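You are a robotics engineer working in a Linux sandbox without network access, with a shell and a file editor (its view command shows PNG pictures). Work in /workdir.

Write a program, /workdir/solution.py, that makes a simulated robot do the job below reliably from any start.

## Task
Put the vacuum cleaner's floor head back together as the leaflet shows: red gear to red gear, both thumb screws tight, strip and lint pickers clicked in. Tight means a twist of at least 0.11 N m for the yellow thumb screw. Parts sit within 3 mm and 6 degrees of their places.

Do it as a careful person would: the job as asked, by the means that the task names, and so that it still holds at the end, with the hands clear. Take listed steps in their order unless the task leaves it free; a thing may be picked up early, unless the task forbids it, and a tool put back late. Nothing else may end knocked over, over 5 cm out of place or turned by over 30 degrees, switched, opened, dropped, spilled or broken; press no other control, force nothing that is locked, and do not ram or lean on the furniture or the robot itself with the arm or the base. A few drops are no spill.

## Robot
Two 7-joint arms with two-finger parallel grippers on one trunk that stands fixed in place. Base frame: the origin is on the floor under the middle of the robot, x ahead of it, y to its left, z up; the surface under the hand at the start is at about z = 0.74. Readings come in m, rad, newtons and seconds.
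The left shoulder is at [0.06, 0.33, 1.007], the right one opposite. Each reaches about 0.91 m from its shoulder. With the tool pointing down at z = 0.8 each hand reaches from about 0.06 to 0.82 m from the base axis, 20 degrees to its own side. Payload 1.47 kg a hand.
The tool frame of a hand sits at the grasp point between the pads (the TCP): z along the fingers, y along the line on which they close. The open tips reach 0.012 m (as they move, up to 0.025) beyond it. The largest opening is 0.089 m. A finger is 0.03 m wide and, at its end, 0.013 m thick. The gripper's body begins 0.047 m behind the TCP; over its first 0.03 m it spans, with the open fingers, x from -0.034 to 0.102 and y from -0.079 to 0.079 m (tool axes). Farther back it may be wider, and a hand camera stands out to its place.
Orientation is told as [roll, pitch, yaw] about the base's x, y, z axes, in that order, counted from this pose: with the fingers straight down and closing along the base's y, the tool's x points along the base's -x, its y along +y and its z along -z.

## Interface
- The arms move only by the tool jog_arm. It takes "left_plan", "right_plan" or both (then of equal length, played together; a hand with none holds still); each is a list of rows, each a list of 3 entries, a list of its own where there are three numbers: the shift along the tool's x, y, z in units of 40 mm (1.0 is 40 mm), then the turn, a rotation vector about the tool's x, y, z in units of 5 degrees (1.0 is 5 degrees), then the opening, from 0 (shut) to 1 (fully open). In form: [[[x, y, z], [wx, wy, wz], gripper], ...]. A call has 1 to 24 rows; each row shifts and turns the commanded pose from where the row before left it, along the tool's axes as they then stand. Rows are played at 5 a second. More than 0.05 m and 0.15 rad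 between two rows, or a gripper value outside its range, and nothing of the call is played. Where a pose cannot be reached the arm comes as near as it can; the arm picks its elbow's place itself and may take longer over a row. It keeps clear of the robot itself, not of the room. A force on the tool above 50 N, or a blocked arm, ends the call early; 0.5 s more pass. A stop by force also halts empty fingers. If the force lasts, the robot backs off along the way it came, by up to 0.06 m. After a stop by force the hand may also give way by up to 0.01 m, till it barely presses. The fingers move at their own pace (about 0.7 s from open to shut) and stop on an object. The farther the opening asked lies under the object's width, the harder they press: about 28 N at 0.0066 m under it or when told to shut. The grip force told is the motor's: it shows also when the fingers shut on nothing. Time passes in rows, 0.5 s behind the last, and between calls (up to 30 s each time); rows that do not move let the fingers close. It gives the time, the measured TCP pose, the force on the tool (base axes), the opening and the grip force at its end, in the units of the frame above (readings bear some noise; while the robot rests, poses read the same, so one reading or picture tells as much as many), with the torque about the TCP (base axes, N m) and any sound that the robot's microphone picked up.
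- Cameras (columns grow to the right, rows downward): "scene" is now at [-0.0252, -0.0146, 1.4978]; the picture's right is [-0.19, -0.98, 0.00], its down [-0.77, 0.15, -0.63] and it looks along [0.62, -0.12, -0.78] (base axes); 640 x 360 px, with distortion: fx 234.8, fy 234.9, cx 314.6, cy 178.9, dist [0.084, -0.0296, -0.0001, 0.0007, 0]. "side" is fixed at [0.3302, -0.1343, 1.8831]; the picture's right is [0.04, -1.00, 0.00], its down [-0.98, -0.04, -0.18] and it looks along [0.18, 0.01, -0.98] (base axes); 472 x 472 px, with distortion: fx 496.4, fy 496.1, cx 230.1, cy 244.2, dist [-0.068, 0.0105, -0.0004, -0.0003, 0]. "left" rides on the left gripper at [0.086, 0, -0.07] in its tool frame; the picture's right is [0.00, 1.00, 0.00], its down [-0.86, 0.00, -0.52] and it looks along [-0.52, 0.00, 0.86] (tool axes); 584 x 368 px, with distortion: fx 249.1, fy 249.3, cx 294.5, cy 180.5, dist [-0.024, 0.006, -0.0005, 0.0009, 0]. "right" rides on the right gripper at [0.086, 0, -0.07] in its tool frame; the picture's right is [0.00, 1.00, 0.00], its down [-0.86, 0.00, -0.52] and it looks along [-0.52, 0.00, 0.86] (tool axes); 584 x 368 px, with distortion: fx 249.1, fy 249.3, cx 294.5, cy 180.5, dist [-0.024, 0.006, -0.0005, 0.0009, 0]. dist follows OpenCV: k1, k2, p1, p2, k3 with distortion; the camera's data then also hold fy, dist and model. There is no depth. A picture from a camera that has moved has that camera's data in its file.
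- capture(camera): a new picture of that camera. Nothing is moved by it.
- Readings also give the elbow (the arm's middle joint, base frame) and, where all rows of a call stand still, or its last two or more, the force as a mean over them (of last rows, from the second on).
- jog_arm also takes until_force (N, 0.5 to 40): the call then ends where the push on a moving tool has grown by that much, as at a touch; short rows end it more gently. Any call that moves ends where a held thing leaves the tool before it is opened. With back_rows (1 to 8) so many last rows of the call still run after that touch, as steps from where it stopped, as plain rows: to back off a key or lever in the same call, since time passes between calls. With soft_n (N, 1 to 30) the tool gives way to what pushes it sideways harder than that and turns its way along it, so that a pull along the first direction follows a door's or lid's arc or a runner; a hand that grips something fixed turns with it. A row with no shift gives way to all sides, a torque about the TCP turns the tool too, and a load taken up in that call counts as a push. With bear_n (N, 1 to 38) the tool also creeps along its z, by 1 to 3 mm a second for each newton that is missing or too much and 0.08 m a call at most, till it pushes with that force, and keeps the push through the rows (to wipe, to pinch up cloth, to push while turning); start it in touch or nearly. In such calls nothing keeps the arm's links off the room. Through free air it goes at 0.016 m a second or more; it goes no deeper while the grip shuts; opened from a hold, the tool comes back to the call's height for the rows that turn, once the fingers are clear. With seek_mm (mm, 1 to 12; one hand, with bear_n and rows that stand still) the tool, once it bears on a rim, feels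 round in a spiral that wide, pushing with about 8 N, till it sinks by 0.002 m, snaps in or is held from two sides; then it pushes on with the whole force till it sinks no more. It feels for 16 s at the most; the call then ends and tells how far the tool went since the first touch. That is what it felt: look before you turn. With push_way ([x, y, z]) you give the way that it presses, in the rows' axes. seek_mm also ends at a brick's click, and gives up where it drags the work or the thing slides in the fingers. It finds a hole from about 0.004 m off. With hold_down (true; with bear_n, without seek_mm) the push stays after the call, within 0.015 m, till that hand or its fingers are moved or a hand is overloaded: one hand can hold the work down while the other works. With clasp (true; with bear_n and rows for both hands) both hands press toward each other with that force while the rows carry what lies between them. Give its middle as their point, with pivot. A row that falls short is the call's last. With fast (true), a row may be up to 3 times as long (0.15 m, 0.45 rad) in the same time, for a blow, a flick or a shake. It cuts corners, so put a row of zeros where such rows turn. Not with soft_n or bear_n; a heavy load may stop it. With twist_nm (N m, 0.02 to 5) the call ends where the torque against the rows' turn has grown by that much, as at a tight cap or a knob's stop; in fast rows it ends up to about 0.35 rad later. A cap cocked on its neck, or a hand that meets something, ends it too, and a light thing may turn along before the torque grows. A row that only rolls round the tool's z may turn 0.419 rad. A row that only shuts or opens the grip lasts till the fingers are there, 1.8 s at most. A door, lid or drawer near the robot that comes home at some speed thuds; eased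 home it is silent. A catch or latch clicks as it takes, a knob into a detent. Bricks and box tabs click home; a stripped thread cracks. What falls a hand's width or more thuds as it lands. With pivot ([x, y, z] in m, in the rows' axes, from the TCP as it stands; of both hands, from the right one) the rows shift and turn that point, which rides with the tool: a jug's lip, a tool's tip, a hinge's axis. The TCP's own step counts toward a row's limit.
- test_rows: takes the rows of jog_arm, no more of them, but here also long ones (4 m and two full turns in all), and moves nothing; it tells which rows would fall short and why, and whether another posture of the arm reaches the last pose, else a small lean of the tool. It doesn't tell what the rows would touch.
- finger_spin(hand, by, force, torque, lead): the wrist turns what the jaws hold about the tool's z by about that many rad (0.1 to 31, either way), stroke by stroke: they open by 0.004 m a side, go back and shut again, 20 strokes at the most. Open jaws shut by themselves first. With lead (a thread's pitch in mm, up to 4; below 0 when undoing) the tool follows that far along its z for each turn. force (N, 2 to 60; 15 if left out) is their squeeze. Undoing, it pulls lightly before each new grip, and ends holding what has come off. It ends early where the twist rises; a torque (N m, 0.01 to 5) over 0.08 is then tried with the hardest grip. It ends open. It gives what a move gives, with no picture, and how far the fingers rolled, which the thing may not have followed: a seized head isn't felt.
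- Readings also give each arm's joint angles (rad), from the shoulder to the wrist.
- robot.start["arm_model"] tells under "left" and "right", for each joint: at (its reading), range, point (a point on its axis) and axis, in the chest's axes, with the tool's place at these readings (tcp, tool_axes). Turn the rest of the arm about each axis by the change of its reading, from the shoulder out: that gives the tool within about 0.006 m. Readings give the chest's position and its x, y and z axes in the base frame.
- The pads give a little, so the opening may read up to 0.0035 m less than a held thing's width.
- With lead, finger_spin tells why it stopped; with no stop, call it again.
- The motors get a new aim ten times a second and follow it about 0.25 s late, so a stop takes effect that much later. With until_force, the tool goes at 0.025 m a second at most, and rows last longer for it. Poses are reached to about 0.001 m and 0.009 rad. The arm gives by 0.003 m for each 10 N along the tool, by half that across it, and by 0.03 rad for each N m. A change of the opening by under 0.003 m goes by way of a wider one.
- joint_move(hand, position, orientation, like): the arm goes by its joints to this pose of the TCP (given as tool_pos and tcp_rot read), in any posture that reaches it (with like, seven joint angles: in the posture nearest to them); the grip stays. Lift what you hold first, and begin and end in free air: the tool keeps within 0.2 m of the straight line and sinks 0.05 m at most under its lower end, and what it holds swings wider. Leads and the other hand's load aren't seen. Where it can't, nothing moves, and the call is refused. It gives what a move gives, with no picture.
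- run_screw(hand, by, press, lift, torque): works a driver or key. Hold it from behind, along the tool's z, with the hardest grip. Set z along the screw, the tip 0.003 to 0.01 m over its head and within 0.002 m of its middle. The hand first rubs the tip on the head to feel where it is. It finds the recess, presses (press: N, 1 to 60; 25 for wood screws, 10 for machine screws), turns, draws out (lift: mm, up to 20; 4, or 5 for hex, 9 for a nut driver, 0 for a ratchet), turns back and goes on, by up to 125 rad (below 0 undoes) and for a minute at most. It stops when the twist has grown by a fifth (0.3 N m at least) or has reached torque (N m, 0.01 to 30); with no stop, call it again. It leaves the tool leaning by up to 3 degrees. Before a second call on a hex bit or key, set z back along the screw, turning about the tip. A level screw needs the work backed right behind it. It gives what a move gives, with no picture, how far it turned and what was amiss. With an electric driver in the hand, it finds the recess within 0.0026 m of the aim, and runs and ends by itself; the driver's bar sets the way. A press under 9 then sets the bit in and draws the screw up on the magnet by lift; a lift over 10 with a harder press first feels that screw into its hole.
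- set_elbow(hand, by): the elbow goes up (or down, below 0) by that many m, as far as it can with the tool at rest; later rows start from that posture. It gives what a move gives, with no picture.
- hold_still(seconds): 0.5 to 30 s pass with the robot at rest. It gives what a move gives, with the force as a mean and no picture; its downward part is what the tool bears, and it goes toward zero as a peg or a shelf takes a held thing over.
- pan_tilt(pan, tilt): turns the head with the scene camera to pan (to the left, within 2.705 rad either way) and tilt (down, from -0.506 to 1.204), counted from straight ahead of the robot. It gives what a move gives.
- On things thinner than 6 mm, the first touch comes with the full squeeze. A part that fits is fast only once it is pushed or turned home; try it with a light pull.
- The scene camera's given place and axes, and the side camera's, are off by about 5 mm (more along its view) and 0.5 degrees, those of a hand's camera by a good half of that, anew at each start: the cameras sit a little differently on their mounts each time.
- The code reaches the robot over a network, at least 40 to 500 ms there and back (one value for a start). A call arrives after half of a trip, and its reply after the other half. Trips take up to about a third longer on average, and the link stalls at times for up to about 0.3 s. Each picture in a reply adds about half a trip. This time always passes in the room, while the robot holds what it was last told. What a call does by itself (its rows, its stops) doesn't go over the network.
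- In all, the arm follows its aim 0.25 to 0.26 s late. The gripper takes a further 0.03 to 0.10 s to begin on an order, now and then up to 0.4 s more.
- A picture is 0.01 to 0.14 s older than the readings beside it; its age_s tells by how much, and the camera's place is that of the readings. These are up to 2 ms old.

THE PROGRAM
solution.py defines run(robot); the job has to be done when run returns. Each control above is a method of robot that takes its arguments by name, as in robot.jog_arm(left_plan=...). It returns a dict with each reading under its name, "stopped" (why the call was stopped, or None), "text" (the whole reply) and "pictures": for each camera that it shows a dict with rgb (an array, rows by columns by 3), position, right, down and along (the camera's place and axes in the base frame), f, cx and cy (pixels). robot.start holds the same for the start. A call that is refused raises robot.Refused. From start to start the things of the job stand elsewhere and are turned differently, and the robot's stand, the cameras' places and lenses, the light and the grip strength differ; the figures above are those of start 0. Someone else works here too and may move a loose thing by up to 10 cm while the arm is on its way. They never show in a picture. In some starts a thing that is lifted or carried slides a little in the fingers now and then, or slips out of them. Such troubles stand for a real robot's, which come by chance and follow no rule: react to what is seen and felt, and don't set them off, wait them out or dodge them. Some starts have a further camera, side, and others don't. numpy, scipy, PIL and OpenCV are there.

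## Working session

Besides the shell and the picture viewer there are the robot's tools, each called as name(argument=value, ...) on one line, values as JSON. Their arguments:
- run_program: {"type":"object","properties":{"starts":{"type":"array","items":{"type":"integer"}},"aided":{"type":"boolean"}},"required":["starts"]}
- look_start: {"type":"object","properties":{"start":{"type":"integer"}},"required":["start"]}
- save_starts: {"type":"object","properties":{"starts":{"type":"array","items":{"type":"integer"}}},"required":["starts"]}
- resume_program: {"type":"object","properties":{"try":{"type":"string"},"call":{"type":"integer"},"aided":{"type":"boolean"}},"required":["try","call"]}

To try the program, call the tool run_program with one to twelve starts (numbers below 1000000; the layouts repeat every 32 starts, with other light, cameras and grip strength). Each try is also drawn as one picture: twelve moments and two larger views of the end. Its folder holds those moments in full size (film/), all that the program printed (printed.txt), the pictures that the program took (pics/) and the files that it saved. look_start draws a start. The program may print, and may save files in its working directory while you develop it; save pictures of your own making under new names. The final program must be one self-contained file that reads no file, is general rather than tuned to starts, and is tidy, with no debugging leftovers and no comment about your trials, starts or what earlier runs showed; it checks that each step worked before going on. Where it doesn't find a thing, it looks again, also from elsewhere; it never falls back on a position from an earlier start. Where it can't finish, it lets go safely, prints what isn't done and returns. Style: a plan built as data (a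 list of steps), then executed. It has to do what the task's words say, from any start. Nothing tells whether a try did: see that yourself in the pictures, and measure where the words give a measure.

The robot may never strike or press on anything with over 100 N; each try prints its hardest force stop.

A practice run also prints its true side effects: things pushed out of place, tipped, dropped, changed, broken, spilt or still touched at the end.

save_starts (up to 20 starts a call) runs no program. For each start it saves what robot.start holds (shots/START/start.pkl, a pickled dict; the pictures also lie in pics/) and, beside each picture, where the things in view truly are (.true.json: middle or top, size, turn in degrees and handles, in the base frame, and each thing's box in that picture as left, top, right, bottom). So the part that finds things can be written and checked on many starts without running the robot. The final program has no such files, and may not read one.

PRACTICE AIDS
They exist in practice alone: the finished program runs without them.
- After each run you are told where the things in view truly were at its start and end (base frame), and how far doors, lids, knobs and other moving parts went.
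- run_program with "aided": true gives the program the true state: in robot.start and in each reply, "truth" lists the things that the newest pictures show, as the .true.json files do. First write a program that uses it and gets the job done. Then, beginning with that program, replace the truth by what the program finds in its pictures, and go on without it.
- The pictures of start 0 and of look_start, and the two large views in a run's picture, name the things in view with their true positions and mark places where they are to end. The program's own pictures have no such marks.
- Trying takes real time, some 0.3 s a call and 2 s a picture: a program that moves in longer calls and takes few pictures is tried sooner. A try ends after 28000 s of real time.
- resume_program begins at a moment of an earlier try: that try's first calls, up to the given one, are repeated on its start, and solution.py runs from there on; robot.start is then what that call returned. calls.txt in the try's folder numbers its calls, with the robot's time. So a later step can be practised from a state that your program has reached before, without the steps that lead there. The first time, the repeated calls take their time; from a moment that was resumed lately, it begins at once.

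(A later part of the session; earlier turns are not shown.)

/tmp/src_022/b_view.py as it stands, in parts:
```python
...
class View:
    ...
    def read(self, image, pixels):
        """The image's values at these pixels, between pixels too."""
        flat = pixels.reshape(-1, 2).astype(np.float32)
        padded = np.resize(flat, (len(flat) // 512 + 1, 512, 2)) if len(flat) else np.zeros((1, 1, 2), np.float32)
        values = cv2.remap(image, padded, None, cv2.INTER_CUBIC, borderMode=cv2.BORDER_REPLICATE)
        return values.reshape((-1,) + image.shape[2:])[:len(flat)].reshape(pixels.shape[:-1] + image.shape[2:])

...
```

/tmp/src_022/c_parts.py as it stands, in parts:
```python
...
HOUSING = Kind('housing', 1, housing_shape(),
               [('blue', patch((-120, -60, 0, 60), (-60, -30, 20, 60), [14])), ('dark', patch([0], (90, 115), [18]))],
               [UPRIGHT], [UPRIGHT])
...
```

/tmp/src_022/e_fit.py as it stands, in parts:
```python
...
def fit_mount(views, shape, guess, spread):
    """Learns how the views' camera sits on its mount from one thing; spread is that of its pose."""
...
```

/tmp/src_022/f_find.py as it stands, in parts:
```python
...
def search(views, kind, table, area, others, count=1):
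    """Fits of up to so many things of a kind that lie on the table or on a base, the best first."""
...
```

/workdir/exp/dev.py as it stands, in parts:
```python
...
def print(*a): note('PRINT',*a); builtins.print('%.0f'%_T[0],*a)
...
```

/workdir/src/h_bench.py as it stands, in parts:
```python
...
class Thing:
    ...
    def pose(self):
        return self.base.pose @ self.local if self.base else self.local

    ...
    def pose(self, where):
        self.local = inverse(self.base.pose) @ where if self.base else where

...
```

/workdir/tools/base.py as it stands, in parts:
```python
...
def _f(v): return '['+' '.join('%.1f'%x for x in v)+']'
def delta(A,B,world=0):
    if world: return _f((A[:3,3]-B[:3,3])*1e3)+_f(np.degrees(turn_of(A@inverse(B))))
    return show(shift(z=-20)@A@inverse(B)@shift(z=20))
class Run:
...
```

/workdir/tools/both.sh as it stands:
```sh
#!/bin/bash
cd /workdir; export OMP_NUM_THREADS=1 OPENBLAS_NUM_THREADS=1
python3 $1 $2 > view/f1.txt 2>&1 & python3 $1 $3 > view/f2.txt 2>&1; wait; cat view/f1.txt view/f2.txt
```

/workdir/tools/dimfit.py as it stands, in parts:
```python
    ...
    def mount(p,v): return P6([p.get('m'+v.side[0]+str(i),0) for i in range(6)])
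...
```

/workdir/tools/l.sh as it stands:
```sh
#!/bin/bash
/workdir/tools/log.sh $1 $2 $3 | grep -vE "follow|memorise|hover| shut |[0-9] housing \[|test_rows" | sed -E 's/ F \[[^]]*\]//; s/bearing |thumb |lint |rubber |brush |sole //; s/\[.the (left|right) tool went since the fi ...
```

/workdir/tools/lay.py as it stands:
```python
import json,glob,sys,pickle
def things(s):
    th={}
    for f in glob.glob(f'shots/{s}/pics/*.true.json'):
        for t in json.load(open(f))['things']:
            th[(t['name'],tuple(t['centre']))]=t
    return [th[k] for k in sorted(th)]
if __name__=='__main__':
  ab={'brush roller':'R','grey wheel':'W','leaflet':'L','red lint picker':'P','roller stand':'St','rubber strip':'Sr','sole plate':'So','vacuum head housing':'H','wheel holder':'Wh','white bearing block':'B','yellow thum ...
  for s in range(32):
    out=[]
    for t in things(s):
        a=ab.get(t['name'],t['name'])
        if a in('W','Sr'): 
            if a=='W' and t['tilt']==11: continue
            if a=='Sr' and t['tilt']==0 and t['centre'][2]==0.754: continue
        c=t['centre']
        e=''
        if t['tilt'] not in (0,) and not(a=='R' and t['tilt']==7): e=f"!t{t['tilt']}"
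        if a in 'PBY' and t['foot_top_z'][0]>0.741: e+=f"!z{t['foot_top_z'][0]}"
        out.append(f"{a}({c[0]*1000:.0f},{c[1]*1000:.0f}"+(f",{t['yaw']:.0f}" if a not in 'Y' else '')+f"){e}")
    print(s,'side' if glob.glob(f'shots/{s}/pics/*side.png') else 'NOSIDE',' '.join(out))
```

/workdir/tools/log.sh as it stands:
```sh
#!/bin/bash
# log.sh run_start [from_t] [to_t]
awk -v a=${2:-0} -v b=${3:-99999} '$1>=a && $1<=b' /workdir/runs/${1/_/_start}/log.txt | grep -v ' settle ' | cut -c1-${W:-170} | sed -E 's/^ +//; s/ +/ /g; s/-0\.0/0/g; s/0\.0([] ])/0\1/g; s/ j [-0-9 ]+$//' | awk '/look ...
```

```bash
cd /workdir; tools/l.sh 023_27 250 2000 | cut -c1-150; echo; echo; tools/l.sh 023_3 100 2000 | cut -c1-150
```

```text
264.8 on top [0.5 -0.4 1.8][0 0.1 0.1] w 0.2 STOP
268.4 dragged [-14.8 0.2 2.4][-0.2 -0.4 -0.4] w 0.2 
#24r 279.3 confirm roller stand [0.2 -0.2 0][0 0 0] 0.72 (wide 0.72)
#25r #26r #27r 300.6 inspect roller [807.1 -23.7 752.0][0 0 -85.0]
300.6 admit roller [811.1 -30.1 754.8][0 0 89.5] 0.83
300.6 DRAG roller right [16.0 -0.1 0] lean 35
320.8 on top [0 -0.3 2.4][-0.1 -0.1 0.2] w 0 STOP
324.4 dragged [16.4 -0.1 2.6][0 -0.4 0.1] w 0 
#28r 340.7 confirm roller stand [-0.7 0 0][0 0 0] 0.72 (wide 0.72)
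#29r #30r #31r 360.8 inspect roller [824.4 -33.7 752.0][0 0 90]
360.8 admit roller [819.5 -29.9 756.6][0.8 -0.8 89.7] 0.71
360.8 TAKE roller left cost 20.6 lean 27 w 30 [819.5 -29.9 756.6][0.8 -0.8 89.7]
#32l 391.6 confirm roller [-0.1 -1.0 0][0 0 0] 0.50 (wide 0.56)
402.1 carry lean 22 stop 0.0
406.2 confirm roller stand [0.3 -1.7 0][0 0 -0.2] 0.57 (wide 0.57)
414.4 touch [0.7 -0.2 2.8][0 0 0.3] w 29.6 STOP
436.8 TAKE roller right cost 1.9 lean 10 w 30 [762.6 -75.2 770][0 0 94.3]
#35r 455.9 confirm roller stand [-5.4 5.2 0][0 0 -1.6] 0.72 (wide 0.72)
455.9 confirm roller [6.0 -0.3 0][0 0 3.5] 0.26 (wide 0.26)
455.9 PRINT the roller is not where it was
#37r 482.3 confirm roller stand [-0.7 -0.1 0][0 0 -0.2] 0.58 (wide 0.58)
#38r #39r #40r 505.3 inspect roller [768.8 -79.6 754.0][0 0 95.0]
505.3 admit roller [764.4 -75.4 764.4][2.2 -2.0 96.6] 0.81
505.3 TAKE roller right cost 1.9 lean 10 w 30 [764.4 -75.4 764.4][2.2 -2.0 96.6]
#41r 521.1 confirm roller [0.1 -0.1 0][0 0 0] 0.51 (wide 0.50)
532.4 carry lean 0 stop 0.0
553.7 touch [0.6 0 -0.4][-0.1 -0.1 0] w 29.7 
568.7 press [1.6 1.0 -0.4][0.1 -0.3 0.2] w 0 
579.7 press [2.5 0.2 -0.3][0 -0.3 -0.2] w 0 
581.4 FELT roller [-0.4 -0.3] ''
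582.6 PRINT all done


#12r 121.6 confirm plate [-0.5 -0.4 0][0 0 0.2] 0.71 (wide 0.72)
130.3 carry lean 0 stop 0.0
148.6 touch [0.3 -0.8 1.3][-0.2 0 -0.1] w 11.6 STOP
160.7 press [0 0.7 1.6][0.1 -0.4 0.1] w 0 
170.5 press [-0.2 -0.8 1.6][-0.3 0 0.2] w 0 
182.1 press [1.9 0.7 1.5][0.4 0 0.1] w 0 
192.0 press [1.4 0.1 1.4][-0.4 -0.2 -0.4] w 0 
193.6 FELT plate [1.5 1.4] ''
194.6 ===== strip clicked into its channel
194.6 TAKE strip right cost 0 lean 0 w 4 [660.5 -195.3 745.0][0 0 -91.7]
#18r 199.0 confirm roller stand [0.7 -0.9 0][0 0 -0.1] 0.69 (wide 0.69)
199.0 confirm strip [-0.1 0.5 0][0 0 -0.1] 0.80 (wide 0.80)
207.2 carry lean 0 stop 0.0
209.3 PRINT the right hand was held up on its way: stopped in row 6 (right hand): the held thing left the tool; the commanded pose
209.3 DROPPED strip [619.4 -172.4 818.8][128.6 125.9 0.3]
#21r 218.1 confirm roller stand [0 0.3 0][0 0 0.4] 0.65 (wide 0.65)
#22r #23r #24r 234.8 inspect strip [659.6 -196.2 754.0][0 0 90]
234.8 admit strip [660.5 -192.9 745.0][0 0 -91.8] nest 1.00
234.8 TAKE strip right cost 0 lean 0 w 4 [660.5 -192.9 745.0][0 0 -91.8]
#25r 248.7 confirm roller stand [-0.4 -0.8 0][0 0 -0.2] 0.72 (wide 0.72)
248.7 confirm strip [0.2 0.6 0][0 0 0.2] 0.73 (wide 0.73)
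256.5 carry lean 0 stop 0.0
270.5 heard: snap
270.5 touch [-0.1 -0.1 1.0][0 -0.3 -0.4] w 4.3 ['heard: snap'] STOP
282.6 press [1.7 0.5 1.4][0.1 0 0] w 0.1 
293.6 press [0.5 1.2 1.4][0.1 -0.2 0] w 0.1 
295.2 FELT strip [1.4 1.4] 'heard: snap'
296.1 ===== pickers clicked into their pockets
296.1 TAKE picker right cost 0 lean 0 w 12 [453.1 137.1 740][0 0 92.0]
#31r 301.7 confirm picker [1.2 0 0][0 0 -0.1] 0.64 (wide 0.64)
309.6 carry lean 0 stop 0.0
313.3 LETGO picker [485.6 -11.2 784.8][0.1 0.3 91.7]
315.2 PRINT the right hand was held up on its way: let go in practice
315.2 DROPPED picker [485.7 -10.8 829.4][129.1 -125.2 0]
#34r #35r #36r #37r 348.7 inspect picker [480.8 10.5 752.0][0 0 100]
348.7 admit picker [483.8 11.8 739.6][0 0 92.4] 0.56
348.7 TAKE picker right cost 0.3 lean 0 w 12 [408.0 -24.2 740][0 0 48.5]
#38r 373.9 confirm picker [1.0 -0.3 0][0 0 -0.1] 0.66 (wide 0.66)
384.9 carry lean 0 stop 0.0
390.7 LETGO picker [517.7 -199.8 805.1][0 0.2 -93.8]
392.5 PRINT the right hand was held up on its way: let go in practice
392.5 DROPPED picker [517.9 -199.4 850.3][-131.3 -122.9 -0.3]
#41r #42r #43r #44r 417.1 inspect picker [511.7 -207.9 785.0][0 0 100]
417.1 admit picker [518.6 -206.0 782.5][69.9 -64.5 -64.5] 0.74
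417.1 TAKE picker right cost 0.9 lean 0 w 12 [483.8 11.8 739.6][0 0 92.4]
#45r 444.6 confirm picker [-0.6 -0.4 0][0 0 -0.9] 0.71 (wide 0.64)
452.4 carry lean 0 stop 0.0
466.3 touch [-0.3 0.1 2.9][-0.5 0 0] w 12.1 STOP
468.3 heard: snap
468.3 bear [0.6 -0.3 0.9][-0.1 0.1 0] w 12.1 ['heard: snap'] 
482.7 press [-0.7 1.2 1.4][-0.1 -0.3 0.2] w 0 
484.3 FELT picker [1.4] 'heard: snap'
485.3 TUMBLE 88 20
485.3 TAKE picker right cost 19.5 lean 39 w 34 [518.6 -206.0 782.5][69.9 -64.5 -64.5]
#51r 499.9 confirm picker [0.3 0.1 0][0 0 -4.2] 0.44 (wide 0.44)
511.8 carry lean 30 stop 8.0
526.4 touch [0.2 0.1 7.8][-0.1 0.1 0.1] w 34.3 
#54r #55r #56r #57r 559.1 inspect picker [509.0 -405.5 752.0][0 0 0]
559.1 admit picker [510.2 -406.4 739.6][0 0 -171.8] 0.71
559.1 TAKE picker right cost 0.3 lean 0 w 12 [510.2 -406.4 739.6][0 0 -171.8]
#58r 582.8 confirm picker [0.1 0 0][0 0 -0.3] 0.62 (wide 0.63)
593.6 carry lean 0 stop 0.0
604.8 heard: snap
604.8 touch [0 -0.2 0.9][0 0 0.4] w 12.0 ['heard: snap'] STOP
616.1 press [0.9 0.5 1.4][0.1 -0.3 -0.4] w 0 
617.6 FELT picker [1.4] 'heard: snap'
618.6 PRINT all done
```

```bash
cd /workdir && for d in runs/02[0-3]_start*; do echo "$(basename $d) $(grep ' mount ' $d/log.txt | sed -E 's/.*mount (.).*H \[[^ ]+ [^ ]+ ([^]]+)\].*/\1\2/' | tr '\n' ' ') $(grep FELT $d/log.txt | sed -E 's/.*FELT (bearing |brush |sole |rubber |lint |thumb )?(..)[a-z]* (\[[^]]*\]).*/\2\3/' | grep -v '^sc' | tr '\n' ' ')"; done; tools/l.sh 023_24 100 2000 | cut -c1-150
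```

```text
020_start0 r740.5 l739.3  bl[-0.0] bl[-0.1] ro[-0.6 -0.5] wh[0.1] wh[0.1] pl[0.9 0.9] st[0.8 0.8] pi[0.7] pi[0.8] 
020_start10 r740.0 l739.6  bl[-0.5] bl[-0.5] ro[-0.9 -0.7] wh[-0.2] wh[-0.3] 
020_start12 r739.3 l739.8  bl[-0.7] bl[-0.5] ro[5.1 0.4] ro[-0.5 -0.7] wh[-0.6] wh[-0.4] pl[0.2 0.2] st[0.4 0.1] pi[0.1] pi[0.4] 
020_start9 r739.1 l739.4  bl[-0.3] bl[-0.2] ro[5.6 0.9] ro[5.5 1.1] ro[5.6 0.9] ro[5.7 0.9] ro[-0.6 -0.6] wh[-0.4] wh[-0.1] pl[0.7 0.3] st[0.8 0.5] pi[0.6] pi[0.6] 
021_start1 r739.7 l739.9  bl[-0.7] bl[-0.8] ro[-1.2 -1.2] 
021_start16 r739.4 l739.7  bl[-0.6] bl[-0.4] ro[-0.9 -0.8] 
021_start6 r739.9 l740.2  bl[-0.9] bl[-1.1] ro[-1.4 -1.3] 
021_start7 r740.0 l739.2  bl[0.1] 
022_start18 r740.3 l739.2  bl[0.2] bl[0.1] ro[-0.2 -0.3] wh[0.2] wh[0.7] pl[1.0 1.0] st[0.9 0.8] pi[0.8] pi[1.0] 
022_start27 r740.1 l739.4  bl[-0.2] bl[-0.3] 
022_start39 r739.6 l740.3  bl[-0.8] bl[-0.9] ro[-1.4 -1.5] wh[-0.8] wh[-0.7] pl[0.1 -0.1] st[-0.0 -0.3] pi[-0.4] pi[-0.2] 
022_start45 r740.3 l739.8  bl[-0.5] bl[-0.6] ro[-1.1 -1.2] wh[-0.4] wh[-0.4] pl[0.0 0.4] st[0.3 0.5] pi[0.2] pi[0.4] 
023_start24 r739.7 l739.3  pl[0.8 0.7] st[0.8 0.8] pi[0.6] pi[0.8] 
023_start27 r739.7 l739.3  bl[-0.1] bl[-0.1] ro[-0.4 -0.3] 
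023_start3 r739.7 l738.6  pl[1.5 1.4] st[1.4 1.4] pi[1.4] pi[1.4] 
023_start5 r739.7 l739.1  wh[0.0] wh[0.2] pl[1.0 1.1] 
#8l #9l #10l #11l 123.2 mount left [-0.9 -2.6 0.1][-0.1 0.3 0] H [460.8 -50.5 739.3][0 0 -92.8] 0.71
123.2 admit plate [517.2 -382.8 740][0 0 -25.5] 0.54
123.2 admit roller stand [677.8 -56.4 740][0 0 -88.4] 0.52
123.2 admit wheel holder [596.1 272.6 740][0 0 -87.9] 0.43
123.2 admit roller [699.6 -56.4 770][0 0 -88.4] nest 0.58
123.2 admit strip [648.3 -57.6 745.0][0 0 -88.4] nest 0.53
123.2 admit wheel [621.0 238.6 768.0][0 0 -87.2] nest 0.74
123.2 admit wheel [620.3 308.5 768.0][0 0 -91.0] nest 0.69
123.2 doubt screw [557.4 308.9 746.0][0 0 -87.9] nest 0.00
123.2 admit screw [625.6 129.7 740][0 0 0] 0.56
123.2 admit screw [497.4 126.2 740][0 0 0] 0.56
123.2 admit picker [401.7 298.1 740][0 0 154.6] 0.68
123.2 admit picker [701.4 205.0 740][0 0 3.2] 0.47
123.2 admit block [432.0 122.6 740][0 0 81.2] 0.49
123.2 doubt block [386.4 177.7 740][0 0 44.6] 0.41
#12l 158.7 admit block [385.8 177.1 740][0 0 44.7] 0.48
158.7 ===== plate onto the housing
158.7 TAKE plate right cost 0.3 lean 0 w 12 [517.2 -382.8 740][0 0 -25.5]
#13r 173.8 confirm plate [1.3 -0.2 0][0 0 -0.1] 0.67 (wide 0.67)
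185.5 carry lean 0 stop 0.0
189.8 LETGO plate [529.5 -270.4 785.6][0 0 -49.6]
192.1 PRINT the right hand was held up on its way: let go in practice
192.1 DROPPED plate [502.7 -234.9 836.7][-75.4 -163.1 -0.4]
#16r #17r #18r #19r 223.4 inspect plate [529.9 -283.7 752.0][0 0 -45.0]
223.4 admit plate [527.8 -284.9 757.2][3.4 6.4 -46.0] 0.70
223.4 TAKE plate right cost 0.8 lean 7 w 12 [527.8 -284.9 757.2][3.4 6.4 -46.0]
#20r 259.4 confirm plate [0 0.1 0][0 0 0] 0.61 (wide 0.61)
270.8 carry lean 0 stop 0.0
277.2 carry lean 4 stop 0.0
292.2 touch [0.7 0.8 0.9][0.2 -0.1 -0.2] w 11.3 STOP
307.9 press [0.7 0.6 0.8][0.3 -0.1 0.1] w 0.1 
320.3 press [0.3 -0.2 0.7][-0.2 -0.1 -0.1] w 0.1 
322.1 FELT plate [0.8 0.7] ''
323.4 ===== strip clicked into its channel
323.4 TAKE strip right cost 0 lean 0 w 4 [648.3 -57.6 745.0][0 0 -88.4]
#27r 329.2 confirm roller stand [0.6 0 0][0 0 -0.1] 0.62 (wide 0.62)
329.2 confirm strip [0 0.7 0][0 0 -0.3] 0.73 (wide 0.74)
339.8 carry lean 0 stop 0.0
344.5 LETGO strip [513.8 -50.8 795.9][0.2 0 87.9]
346.9 PRINT the right hand was held up on its way: let go in practice
346.9 DROPPED strip [512.9 -75.8 845.8][124.9 -129.5 -0.4]
#30r 366.4 confirm roller stand [-1.1 -1.6 0][0 0 -0.2] 0.66 (wide 0.67)
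#31r #32r #33r 387.8 inspect strip [538.8 -49.7 782.0][0 0 85.0]
387.8 admit strip [537.3 -53.6 772.5][12.5 -11.1 87.6] 0.60
387.8 TAKE strip right cost 2.0 lean 15 w 4 [537.3 -53.6 772.5][12.5 -11.1 87.6]
#34r 408.5 confirm strip [-0.3 -0.1 0][0 0 -0.1] 0.72 (wide 0.72)
419.8 carry lean 0 stop 0.0
433.6 touch [0.6 0.4 6.4][-0.2 -0.3 0] w 3.9 STOP
435.8 heard: snap
435.8 bear [0.1 0.3 -0.6][-0.8 -0.3 -0.1] w 3.9 ['heard: snap'] 
452.7 press [0.7 0.9 0.8][-0.2 -0.1 0.2] w 0 
465.8 press [0.5 -0.9 0.8][-0.2 -0.2 0.2] w 0 
467.6 FELT strip [0.8 0.8] 'heard: snap'
468.9 ===== pickers clicked into their pockets
468.9 TAKE picker left cost 0.3 lean 0 w 12 [401.7 298.1 740][0 0 154.6]
#40l 482.0 confirm picker [0.4 0.1 0][0 0 -0.3] 0.62 (wide 0.58)
494.3 carry lean 0 stop 0.0
499.3 LETGO picker [455.8 128.5 795.7][0 -0.2 119.3]
501.7 PRINT the left hand was held up on its way: let go in practice
501.7 DROPPED picker [456.1 128.5 841.3][155.0 -91.5 0.2]
#43l #44l #45l #46l 542.0 inspect picker [448.8 149.3 752.0][0 0 120]
542.0 admit picker [449.1 150.7 739.6][0 0 -57.3] 0.65
542.0 TAKE picker left cost 0.2 lean 0 w 12 [701.4 205.0 740][0 0 3.2]
#47l 566.0 confirm picker [0.5 0.2 0][0 0 1.0] 0.66 (wide 0.66)
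577.5 carry lean 0 stop 0.0
584.5 LETGO picker [505.6 -29.6 806.4][-0.2 0.2 86.8]
586.8 PRINT the left hand was held up on its way: let go in practice
586.8 DROPPED picker [504.7 -28.4 851.2][130.6 123.3 -0.6]
#50l #51l #52l #53l 638.1 inspect picker [595.4 46.3 752.0][0 0 60]
638.1 admit picker [605.4 46.6 745.8][55.5 -87.4 -87.4] 0.64
638.1 TAKE picker right cost 2.0 lean 0 w 12 [449.1 150.7 739.6][0 0 -57.3]
#54r 674.9 confirm picker [-0.2 0.5 0][0 0 -0.2] 0.62 (wide 0.62)
688.2 carry lean 0 stop 0.0
704.7 heard: snap
704.7 touch [-0.1 0.8 1.0][-0.1 -0.1 -0.2] w 12.2 ['heard: snap'] STOP
720 press [0.5 1.1 0.6][0.1 0.1 0] w 0 
721.8 FELT picker [0.6] 'heard: snap'
723.2 TUMBLE 90 30
723.2 TAKE picker right cost 12.5 lean 10 w 34 [605.4 46.6 745.8][55.5 -87.4 -87.4]
#60r 739.9 confirm picker [0.4 -0.4 0][0 0 -0.3] 0.76 (wide 0.76)
750.2 carry lean 50 stop 8.0
769.8 touch [-0.3 -0.3 7.3][0 0.2 0.1] w 34.2 
#63l #64l #65l #66l 817.6 inspect picker [449.9 266.4 752.0][0 0 0]
817.6 admit picker [451.6 274.8 745.8][90 0.2 0.2] 0.77
817.6 TUMBLE 89 30
817.6 TAKE picker left cost 12.5 lean 10 w 34 [451.6 274.8 745.8][90 0.2 0.2]
#67l 849.0 confirm picker [0 -0.1 0][0 0 0.2] 0.82 (wide 0.82)
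860.3 carry lean 50 stop 8.0
875.8 touch [0.4 -0.2 7.1][0.2 0 0] w 34.0 
#70l #71l #72l #73l 921.9 inspect picker [449.9 268.9 752.0][0 0 0]
921.9 admit picker [452.1 276.7 745.8][90 0.1 0.1] 0.78
921.9 TUMBLE 90 30
921.9 TAKE picker left cost 12.5 lean 10 w 34 [452.1 276.7 745.8][90 0.1 0.1]
#74l 952.1 confirm picker [0.2 0.1 0][0 0 0] 0.79 (wide 0.79)
962.6 carry lean 50 stop 8.0
981.1 touch [1.4 -0.2 7.9][-0.1 0.1 0.1] w 34.3 
#77l #78l #79l #80l 1027.6 inspect picker [449.9 276.3 752.0][0 0 0]
1027.6 admit picker [450.7 276.6 739.6][0 0 172.9] 0.68
1027.6 TAKE picker left cost 0.3 lean 0 w 12 [450.7 276.6 739.6][0 0 172.9]
#81l 1051.7 confirm picker [0.3 -0.4 0][0 0 0.1] 0.67 (wide 0.67)
1061.7 carry lean 0 stop 0.0
1083.1 heard: snap
1083.1 touch [0.4 -0.3 0.2][0 -0.1 0.1] w 12.0 ['heard: snap'] STOP
1098.4 press [1.2 -1.0 0.8][0 0 -0.1] w 0 
1100.3 FELT picker [0.8] 'heard: snap'
1101.5 PRINT all done
```

```bash
cd /workdir && tools/l.sh 023_5 100 2000 | cut -c1-150
```

```text
#12l 119.4 confirm wheel holder [0.5 0.3 0][0 0 -0.1] 0.63 (wide 0.63)
119.4 confirm wheel [-0.9 -0.1 0][0 0 2.7] 0.35 (wide 0.34)
128.7 carry lean 0 stop 0.0
133.7 LETGO wheel [596.4 34.3 804.7][-22.3 21.6 89.9]
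135.5 PRINT the left hand was held up on its way: let go in practice
135.5 DROPPED wheel [595.6 48.2 846.6][152.1 2.6 0.8]
#15r 152.2 confirm wheel holder [-0.3 -0.1 0][0 0 0] 0.65 (wide 0.64)
#16r #17r #18r 169.8 inspect wheel [608.4 30.6 752.0][0 0 80]
169.8 doubt wheel [644.2 58.1 775.1][-44.4 0.2 173.9] 0.07
#19r #20r #21r 201.2 inspect wheel [625.7 84.2 790][0 0 80]
201.2 doubt wheel [640.2 89.5 751.5][19.9 -20 88.1] 0.08
201.2 doubt wheel [640.2 89.5 751.5][19.9 -20 88.1] 0.08
#22r 219.3 confirm wheel holder [0.4 -0.3 0][0 0 -0.2] 0.64 (wide 0.64)
#23r #24r #25r 237.9 inspect wheel [532.1 30.2 752.0][0 0 80]
237.9 admit wheel [533.1 31.0 753.2][-115.0 -22.8 -115.0] 0.83
237.9 TAKE wheel left cost 0.7 lean 0 w 14 [634.6 87.2 768.0][0 0 -95.3]
#26l 280.6 confirm wheel holder [-0.1 0.3 0][0 0 0.3] 0.60 (wide 0.60)
280.6 confirm wheel [-1.1 0.4 0][0 0 0] 0.48 (wide 0.49)
289.2 carry lean 0 stop 0.0
295.9 LETGO wheel [554.8 -88.4 808.9][-20.7 -22.6 -82.8]
298.6 PRINT the left hand was held up on its way: let go in practice
298.6 DROPPED wheel [553.6 -73.1 850.9][-8.1 173.2 -43.3]
#29r 310.9 confirm wheel holder [0.4 -0.2 0][0 0 -0.2] 0.66 (wide 0.66)
#30r #31r #32r 328.3 inspect wheel [673.4 -114.3 752.0][0 0 20]
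328.3 admit wheel [676.0 -117.6 753.3][94.1 10.2 -140.9] 0.57
328.3 TAKE wheel left cost 15.5 lean 50 w 40 [533.1 31.0 753.2][-115.0 -22.8 -115.0]
#33l 373.4 confirm wheel [0 -0.3 0][0 0 0] 0.80 (wide 0.80)
383.9 carry lean 40 stop 0.0
388.4 confirm wheel holder [-0.4 0.4 0][0 0 0.2] 0.53 (wide 0.53)
398.2 touch [-0.3 -0.4 0][-0.1 0.2 -0.1] w 40 STOP
401.0 TAKE wheel left cost 0.7 lean 0 w 14 [640.6 157.7 768.0][0 0 -95.2]
#36l 427.4 confirm wheel holder [0 -0.2 0][0 0 0.1] 0.54 (wide 0.54)
427.4 confirm wheel [-0.2 -0.6 0][0 0 -0.3] 0.43 (wide 0.43)
438.3 carry lean 0 stop 0.0
458.9 touch [0.1 -0.7 5.1][-0.1 0.1 0.1] w 15.5 STOP
460.8 bear [1.2 -1.9 0.2][-0.4 -0.1 -0.1] w 15.5 
474.0 press [0.2 -0.8 0][0 -0.2 0.4] w 0 
475.6 FELT wheel [0] ''
476.5 TAKE wheel right cost 15.4 lean 17 w 40 [676.0 -117.6 753.3][94.1 10.2 -140.9]
#42r 512.6 confirm wheel [2.2 -0.2 0][0 0 -6.6] 0.26 (wide 0.26)
512.6 PRINT the wheel is not where it was
#44r 521.6 confirm wheel holder [0.2 0 0][0 0 -0.4] 0.74 (wide 0.74)
#45r #46r #47r 539.4 inspect wheel [674.1 -117.6 752.0][0 0 0]
539.4 admit wheel [677.4 -117.8 753.2][3.5 -66.9 5.2] 0.61
539.4 TAKE wheel right cost 15.4 lean 27 w 40 [677.4 -117.8 753.2][3.5 -66.9 5.2]
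#48r 575.0 confirm wheel [-0.1 0.3 0][0 0 0] 0.19 (wide 0.19)
575.0 PRINT the wheel is not where it was
#50r 588.5 confirm wheel holder [0.3 -0.2 0][0 0 0] 0.74 (wide 0.74)
#51r #52r #53r 606.7 inspect wheel [675.8 -120.4 752.0][0 0 20]
606.7 doubt wheel [677.4 -117.8 753.2][96.7 4.4 -146.6] 0.48
#54r #55r #56r 636.6 inspect wheel [545.4 -122.4 790][0 0 100]
636.6 doubt wheel [677.4 -117.8 753.2][96.7 4.4 -146.6] 0.48
#57r #58r #59r 665.8 inspect wheel [537.0 -274.8 777.0][0 0 0]
665.8 doubt wheel [677.4 -117.8 753.2][96.7 4.4 -146.6] 0.48
665.8 admit wheel [677.4 -117.8 753.2][96.7 4.4 -146.6] 0.48
665.8 TAKE wheel right cost 15.5 lean 27 w 40 [677.4 -117.8 753.2][96.7 4.4 -146.6]
#60r 700.9 confirm wheel [-0.2 0.2 0][0 0 0.5] 0.07 (wide 0.06)
700.9 PRINT the wheel is not where it was
#62r 723.0 confirm wheel holder [0 -0.1 0][0 0 0] 0.74 (wide 0.74)
#63r #64r #65r 740.6 inspect wheel [675.7 -120.2 752.0][0 0 20]
740.6 doubt wheel [677.5 -117.7 753.2][3.3 -66.8 5.0] 0.38
#66r #67r #68r 772.5 inspect wheel [546.6 -76.3 753.0][0 0 0]
772.5 doubt wheel [677.5 -117.7 753.2][3.3 -66.8 5.0] 0.38
#69r #70r #71r 801.4 inspect wheel [536.9 -274.8 777.0][0 0 0]
801.4 doubt wheel [677.5 -117.7 753.2][3.3 -66.8 5.0] 0.38
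801.4 admit wheel [677.5 -117.7 753.2][3.3 -66.8 5.0] 0.38
801.4 TAKE wheel right cost 15.5 lean 27 w 40 [677.5 -117.7 753.2][3.3 -66.8 5.0]
#72r 837.0 confirm wheel [-0.2 0 0][0 0 0.6] 0.14 (wide 0.13)
837.0 PRINT the wheel is not where it was
#74r 850.3 confirm wheel holder [-0.1 0.2 0][0 0 0.1] 0.72 (wide 0.72)
#75r #76r #77r 868.9 inspect wheel [675.9 -117.6 752.0][0 0 0]
868.9 doubt wheel [676.8 -117.4 753.5][63.0 -61.4 74.8] 0.37
#78r #79r #80r 898.7 inspect wheel [537.1 -274.7 777.0][0 0 0]
898.7 doubt wheel [676.8 -117.4 753.5][63.0 -61.4 74.8] 0.37
#81r #82r #83r 930 inspect wheel [545.5 -122.3 790][0 0 100]
930 doubt wheel [676.8 -117.4 753.5][63.0 -61.4 74.8] 0.37
930 admit wheel [676.8 -117.4 753.5][63.0 -61.4 74.8] 0.37
930 TAKE wheel right cost 19.8 lean 46 w 40 [676.8 -117.4 753.5][63.0 -61.4 74.8]
#84r 967.2 confirm wheel [0 -0.5 0][0 0 2.6] 0.37 (wide 0.32)
977.7 carry lean 40 stop 0.0
983.8 confirm wheel holder [-0.5 -0.4 0][0 0 -0.1] 0.62 (wide 0.62)
992.6 touch [0.6 -0.4 20.5][-0.2 0.4 0] w 40.3 STOP
#87r 1027.6 confirm wheel holder [0 4.7 0][0 0 -3.8] 0.55 (wide 0.57)
#88l #89l #90l 1051.5 inspect wheel [638.8 95.4 754.0][0 0 80]
1051.5 admit wheel [631.3 90.6 768.0][0 0 -99.3] nest 0.92
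1051.5 TAKE wheel right cost 1.7 lean 10 w 14 [631.3 90.6 768.0][0 0 -99.3]
#91r 1078.6 confirm wheel holder [0.3 0.2 0][0 0 -0.2] 0.61 (wide 0.61)
1078.6 confirm wheel [0.2 -0.1 0][0 0 -0.5] 0.47 (wide 0.48)
1089.7 carry lean 0 stop 0.0
1108.2 touch [0.4 -1.1 14.7][-0.3 0.4 0] w 15.7 STOP
1110.1 bear [0.8 -0.8 14.4][-0.3 0.3 -0.1] w 15.7 
1116.6 bear [-4.0 1.0 0.7][1.7 -1.1 0.4] w 15.7  [005, 0.0018, 0137]'] STOP
1130.3 press [1.8 1.3 0.2][0.1 -0.3 -0.1] w 0 
1131.9 FELT wheel [0.2] ''
1132.8 ===== plate onto the housing
1132.8 TAKE plate right cost 0.5 lean 0 w 12 [614.5 -497.6 740][0 0 -150.3]
#97r 1140.4 confirm plate [0.3 0.3 0][0 0 0] 0.68 (wide 0.68)
1150.8 carry lean 0 stop 1.5
1157.5 LETGO plate [582.7 -191.9 804.6][0.1 0.1 -84.9]
1159.2 PRINT the right hand was held up on its way: let go in practice
1159.2 DROPPED plate [580.2 -146.2 856.1][121.3 132.6 0.4]
#100r #101r #102r #103r 1184.0 inspect plate [592.1 -220.1 752.0][0 0 -90]
1184.0 admit plate [585.4 -218.5 769.0][-3.9 5.9 -87.5] 0.75
1184.0 TAKE plate right cost 0.8 lean 6 w 12 [585.4 -218.5 769.0][-3.9 5.9 -87.5]
#104r 1218.7 confirm plate [0.3 0.4 0][0 0 0] 0.72 (wide 0.72)
1227.8 carry lean 0 stop 3.0
1241.4 touch [0.8 -0.7 1.4][0.2 0 -0.1] w 11.7 
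1253.7 press [1.6 0.2 1.0][0.3 -0.2 0.3] w 0 
1265.8 press [2.5 0.2 1.1][0 -0.2 -0.2] w 0 
1267.3 FELT plate [1.0 1.1] ''
1268.3 ===== screws in and tight
1268.3 TAKE screw left cost 0.1 lean 0 w 22 [585.5 253.9 740][0 0 0]
#110l 1283.5 confirm screw [0.4 -0.2 0][0 0 0] 0.74 (wide 0.75)
1291.9 carry lean 0 stop 0.0
1298.0 LETGO screw [535.6 -37.6 794.6][0.2 -0.2 36.8]
1299.9 PRINT the left hand was held up on its way: let go in practice
1299.9 DROPPED screw [535.4 -38.5 851.6][-56.8 170.7 0.1]
#113r 1315.3 confirm wheel holder [0.1 -0.4 0][0 0 -0.1] 0.67 (wide 0.67)
#114r #115r #116r 1332.3 inspect screw [503.1 53.7 752.0][0 0 0]
1332.3 admit screw [503.2 56.0 763.8][-174.5 -44.3 0] 0.73
1332.3 TAKE screw left cost 0 lean 0 w 22 [540.4 261.0 740][0 0 0]
#117l 1359.3 confirm screw [0.8 -0.1 0][0 0 0] 0.72 (wide 0.73)
1368.6 carry lean 0 stop 0.0
1373.3 LETGO screw [535.6 47.8 779.8][-0.1 0.1 79.7]
1375.2 PRINT the left hand was held up on its way: let go in practice
1375.2 DROPPED screw [535.0 48.9 835.2][-115.0 137.8 0.6]
#120r 1390.2 confirm wheel holder [-0.4 0.2 0][0 0 -0.2] 0.62 (wide 0.62)
#121r #122r #123r 1407.4 inspect screw [536.6 76.8 752.0][0 0 0]
1407.4 admit screw [534.6 75.3 739.6][0 0 71.2] 0.81
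1407.4 TAKE screw left cost 0 lean 0 w 22 [534.6 75.3 739.6][0 0 71.2]
#124l 1434.4 confirm screw [-0.2 -0.1 0][0 0 0] 0.85 (wide 0.86)
1443.5 carry lean 0 stop 0.0
1455.7 touch [-0.7 -0.6 1.3][-0.1 0 -0.2] w 22.1 STOP
1459.4 FELT screw [0] ''
1459.4 TUMBLE 179 130
1459.4 TAKE screw right cost 10.6 lean 0 w 22 [503.2 56.0 763.8][-174.5 -44.3 0]
1501.0 PRINT dev time cap
1501.0 PRINT Not done: screws in and tight
```

```bash
cd /workdir && cat tools/v.py tools/base.py; python3 tools/v.py 2 1.3 - 1 023_5:42,48,60,45
```

```text
# v.py cols scale crop|- draw(0/1) run:idx,idx ...
exec(open('/workdir/tools/base.py').read())
cols,sc,crop,dr=int(sys.argv[1]),float(sys.argv[2]),sys.argv[3],int(sys.argv[4]); ims=[]
for a in sys.argv[5:]:
    n,ix=a.split(':'); n=n.replace('_','_start'); R=Run(n)
    for i in ix.split(','):
        v=R[int(i)]; ims.append(draw(v,v.items if dr else [],sc,None if crop=='-' else list(map(int,crop.split(',')))))
mont(ims,cols)
import glob,pickle,sys,os
sys.path.insert(0,'/workdir/tools')
for _f in sorted(glob.glob('/workdir/src/[a-y]_*.py')): exec(compile(open(_f).read(),_f,'exec'))
def load(f):
    d=pickle.load(open(f,'rb')); l=Lens(); l.mount=d['mount']; l.wood=d.get('wood',np.array([-.05,.33,.05])); v=View(d,l,d['told']@inverse(CAMERA),d['opening']); v.d=d; v.name=os.path.basename(f)[:-4]; return v
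def show(T): return f"{np.round(T[:3,3]*1e3,2)} {np.round(np.degrees(turn_of(T)),2)}"
def draw(v,items,sc=3,crop=None):
    im=cv2.resize(v.rgb[...,::-1],None,fx=sc,fy=sc,interpolation=cv2.INTER_CUBIC)
    cols=[(0,255,0),(255,0,255),(0,255,255),(255,255,0),(0,0,255)]
    for k,(s,T) in enumerate(items):
        _,px,_=v.edges(s,T,[it for j,it in enumerate(items) if j!=k])
        for p in px: cv2.circle(im,tuple(np.round(((p+.5)*sc-.5)*4).astype(int)),4,cols[k%5],-1,cv2.LINE_AA,2)
    if crop: im=im[int(crop[1]*sc):int(crop[3]*sc),int(crop[0]*sc):int(crop[2]*sc)]
    im=im.copy(); cv2.putText(im,v.name,(4,14),0,0.5,(0,255,255),1)
    return im
def mont(ims,cols,out='/workdir/view/a.png'):
    h=max(i.shape[0] for i in ims); w=max(i.shape[1] for i in ims)
    ims=[np.pad(i,((0,h-i.shape[0]),(0,w-i.shape[1]),(0,0))) for i in ims]
    while len(ims)%cols: ims.append(ims[0]*0)
    cv2.imwrite(out,np.vstack([np.hstack(ims[i:i+cols]) for i in range(0,len(ims),cols)]))
import lay as _lay
NAMES={'brush roller':'roller','grey wheel':'wheel','leaflet':'leaflet','red lint picker':'picker','roller stand':'stand','rubber strip':'strip','sole plate':'plate','vacuum head housing':'housing','wheel holder':'holder','white bearing block':'block','yellow thumb screw':'screw'}
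def truth_poses(ths):
    out={}
    for t in ths:
        n=NAMES.get(t['name']); c=t['centre']
        if n is None: continue
        z={'roller':c[2],'wheel':c[2]}.get(n,t['foot_top_z'][0])
        T=pose((c[0],c[1],z))@turn(z=t['yaw'])
        if n=='housing': T=T@shift(y=-28.5)
        if n=='leaflet': T=T@shift(y=-96.5)
        if not any(gap(T,o)[0]<3 for o in out.get(n,[])): out.setdefault(n,[]).append(T)
    return out
def survey_views(s,run='013'):
    V=[load(f) for f in sorted(glob.glob(f'/workdir/runs/{run}_start{s}/[RL]?.pkl'))]
    for h in 'RL':
        W=[v for v in V if v.name[0]==h]; l=Lens()
        for v in W: v.lens=l
        l.learn_wood(W,.74)
    return V,truth_poses(_lay.things(s%32)+[t for v in V for t in (v.d['truth'] or [])])
def start_views(s):
    d=pickle.load(open(f'/workdir/shots/{s}/start.pkl','rb')); V=[]
    for h in('right','left'):
        v=View(d['pictures'][h],Lens(),89); v.lens.learn_wood([v],.74); v.name=h[0].upper()+'s'; v.d={'side':h}; V.append(v)
    return V,truth_poses(_lay.things(s))
KINDS={k.name:k for k in (HOUSING,STAND,HOLDER,LEAFLET,BLOCK,ROLLER,WHEEL,PLATE,SCREW,STRIP,PICKER)}
def note(*a): pass
def _f(v): return '['+' '.join('%.1f'%x for x in v)+']'
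def delta(A,B,world=0):
    if world: return _f((A[:3,3]-B[:3,3])*1e3)+_f(np.degrees(turn_of(A@inverse(B))))
    return show(shift(z=-20)@A@inverse(B)@shift(z=20))
class Run:
    def __init__(s,name):
        s.dir=glob.glob(f'/workdir/runs/{name}')[0]; s.L=pickle.load(open(s.dir+'/looks.pkl','rb'))
        s.files=[f for f in sorted(glob.glob(s.dir+'/pics/*.png'),key=lambda f:int(os.path.basename(f).split('_')[0])) if not os.path.basename(f).startswith('000')]
        s.lens={}
        for d in s.L:
            l=s.lens.setdefault(d['side'],Lens()); l.mount,l.wood=d['mount'],d['wood']
    def __getitem__(s,i):
        d=dict(s.L[i]); d['rgb']=cv2.imread(s.files[i])[...,::-1].copy()
        v=View(d,s.lens[d['side']],d['tcp'] if 'tcp' in d else d['told']@inverse(CAMERA),d['opening']); v.d=d; v.name=f"{s.dir[-11:].replace('start','').split('/')[-1]}#{i%len(s.L)}{d['side'][0]}"
        v.things=[Thing(KINDS[n],p) for n,p,st in d['things']]
        v.items=[t.body for t in v.things]+([(KINDS[d['load'][0]].shape,v.tool@d['load'][1])] if d['load'] else [])
        return v
```

View /workdir/view/a.png

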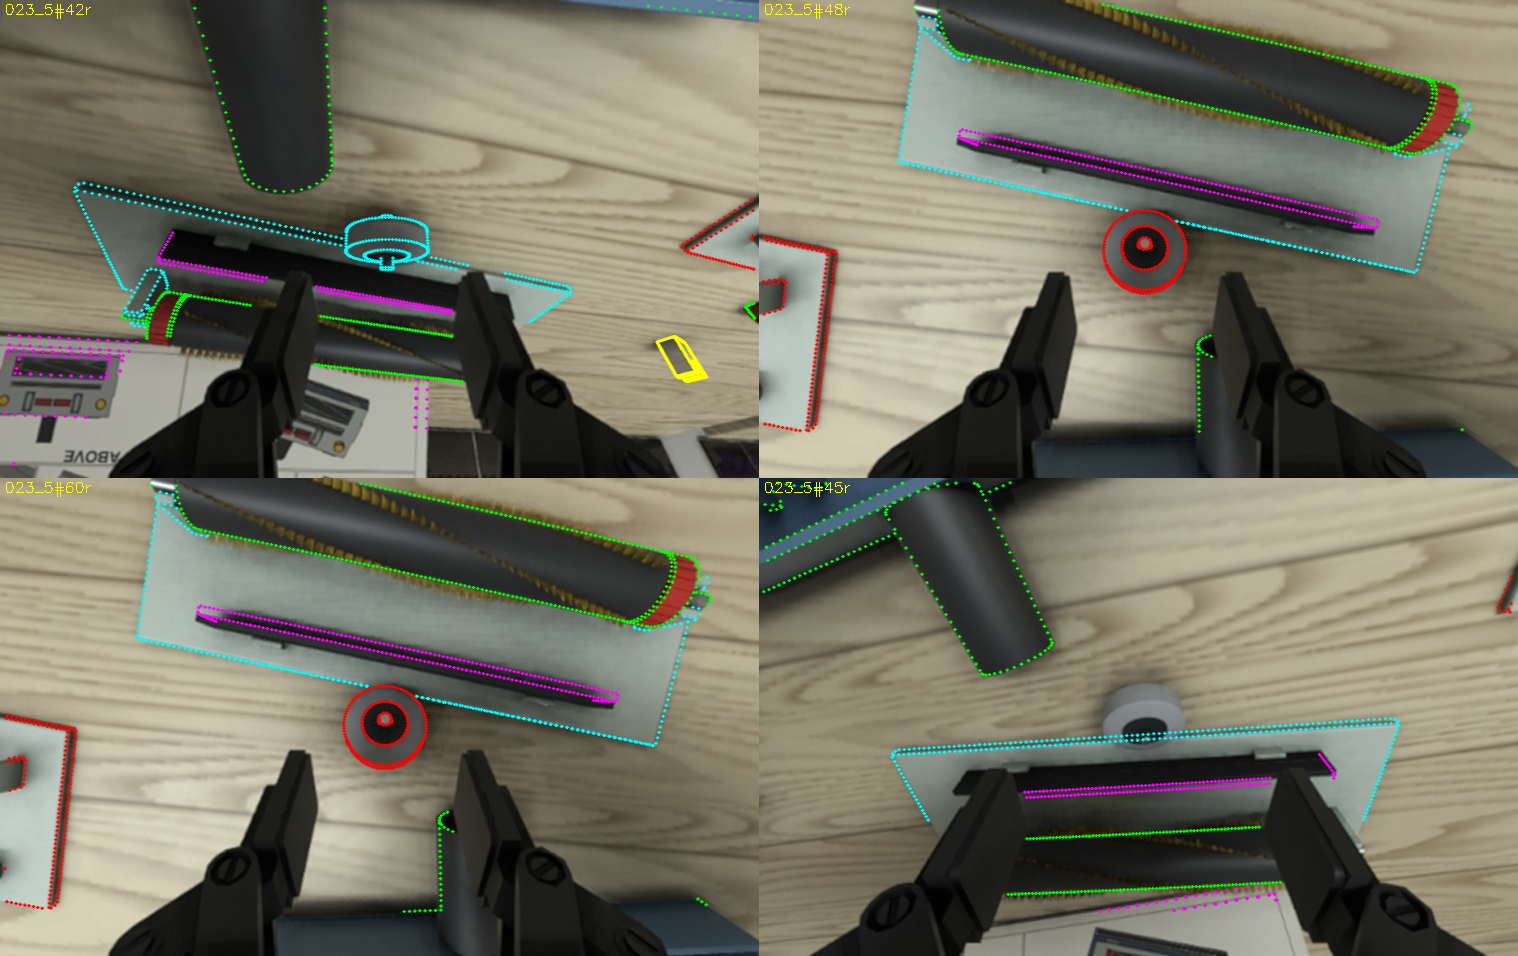

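```bash
cd /workdir && cat > /tmp/tz.py <<'EOF'
exec(open('/workdir/tools/base.py').read())
import re
for name in sys.argv[1:]:
    R=Run(name); log=open(R.dir+'/log.txt').read().split('\n'); out=[]
    last=None; res={}
    for l in log:
        m=re.search(r'look #(\d+)',l)
        if m: last=int(m.group(1))
        if ' mount ' in l:
            V=[R[i] for i in range(last-2,last+1)]
            H=[t for t in V[-1].things if t.kind is HOUSING][0].pose.copy(); H[2,3]=.74
            for z in (1,0):
                w,s=fit_mount(V,HOUSING.shape,H,(10,10,z,0,0,3)); res.setdefault(z,[]).append((w,s,V[0].lens.mount.copy()))
    for z in (1,0):
        (a,sa,ma),(b,sb,mb)=res[z][-2:]
        print(name,z,'R-L',delta(a,b,1),'z %.1f %.1f'%(a[2,3]*1e3,b[2,3]*1e3),'%.3f %.3f'%(sa,sb),_f(ma[:3,3]*1e3),_f(mb[:3,3]*1e3),flush=True)
EOF
export OMP_NUM_THREADS=1; tools/both.sh /tmp/tz.py "023_start3 023_start5 023_start24 023_start27" "022_start18 022_start39 022_start45 022_start27"
```

```text
023_start3 1 R-L [0.1 0.2 1.1][0.0 0.0 0.3] z 739.7 738.7 0.736 0.763 [-0.6 0.7 2.4] [0.9 -1.2 -1.2]
023_start3 0 R-L [0.1 0.1 0.0][0.0 0.0 0.2] z 740.0 740.0 0.733 0.739 [-0.6 0.9 2.1] [1.0 0.2 -2.4]
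023_start5 1 R-L [-0.3 -0.0 0.6][0.0 0.0 -0.3] z 739.7 739.1 0.688 0.696 [-1.2 1.7 -0.1] [-3.1 0.2 -0.0]
023_start5 0 R-L [-0.2 -0.1 0.0][0.0 0.0 -0.3] z 740.0 740.0 0.687 0.688 [-1.0 1.9 -0.3] [-2.9 0.9 -0.7]
023_start24 1 R-L [0.0 -0.0 0.3][0.0 0.0 -0.4] z 739.7 739.3 0.711 0.706 [-0.8 1.0 -4.1] [-0.9 -2.6 0.1]
023_start24 0 R-L [0.0 -0.1 0.0][0.0 0.0 -0.3] z 740.0 740.0 0.709 0.702 [-0.9 1.3 -4.4] [-0.8 -2.0 -0.5]
023_start27 1 R-L [-0.2 -0.2 0.5][0.0 0.0 -0.0] z 739.7 739.3 0.765 0.722 [-2.7 2.3 -4.0] [0.8 2.0 5.3]
023_start27 0 R-L [-0.1 -0.3 0.0][0.0 0.0 -0.1] z 740.0 740.0 0.766 0.717 [-2.6 2.5 -4.2] [0.8 2.6 4.7]
022_start18 1 R-L [-0.3 0.0 1.1][0.0 0.0 -0.3] z 740.3 739.2 0.736 0.761 [0.5 0.5 -1.9] [0.9 -1.3 -1.1]
022_start18 0 R-L [-0.2 -0.0 0.0][0.0 0.0 -0.3] z 740.0 740.0 0.737 0.752 [0.4 0.3 -1.7] [0.9 -0.5 -1.8]
022_start39 1 R-L [-0.0 -0.0 -0.6][0.0 0.0 -0.1] z 739.6 740.3 0.719 0.644 [-2.8 -2.7 -1.5] [1.6 -1.0 1.3]
022_start39 0 R-L [-0.1 -0.1 0.0][0.0 0.0 -0.1] z 740.0 740.0 0.718 0.643 [-2.9 -2.4 -1.9] [1.6 -1.2 1.5]
022_start45 1 R-L [-0.1 0.1 0.5][0.0 0.0 0.0] z 740.3 739.8 0.732 0.765 [4.1 1.3 -3.2] [-0.9 0.9 3.0]
022_start45 0 R-L [-0.0 0.1 0.0][0.0 0.0 0.0] z 740.0 740.0 0.731 0.765 [4.1 1.1 -3.0] [-0.9 1.1 2.8]
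022_start27 1 R-L [-0.1 0.0 0.7][0.0 0.0 0.3] z 740.1 739.4 0.758 0.722 [-2.4 2.3 -4.2] [1.1 2.3 5.1]
022_start27 0 R-L [-0.0 -0.0 0.0][0.0 0.0 0.3] z 740.0 740.0 0.757 0.716 [-2.4 2.2 -4.1] [1.1 2.8 4.7]
```

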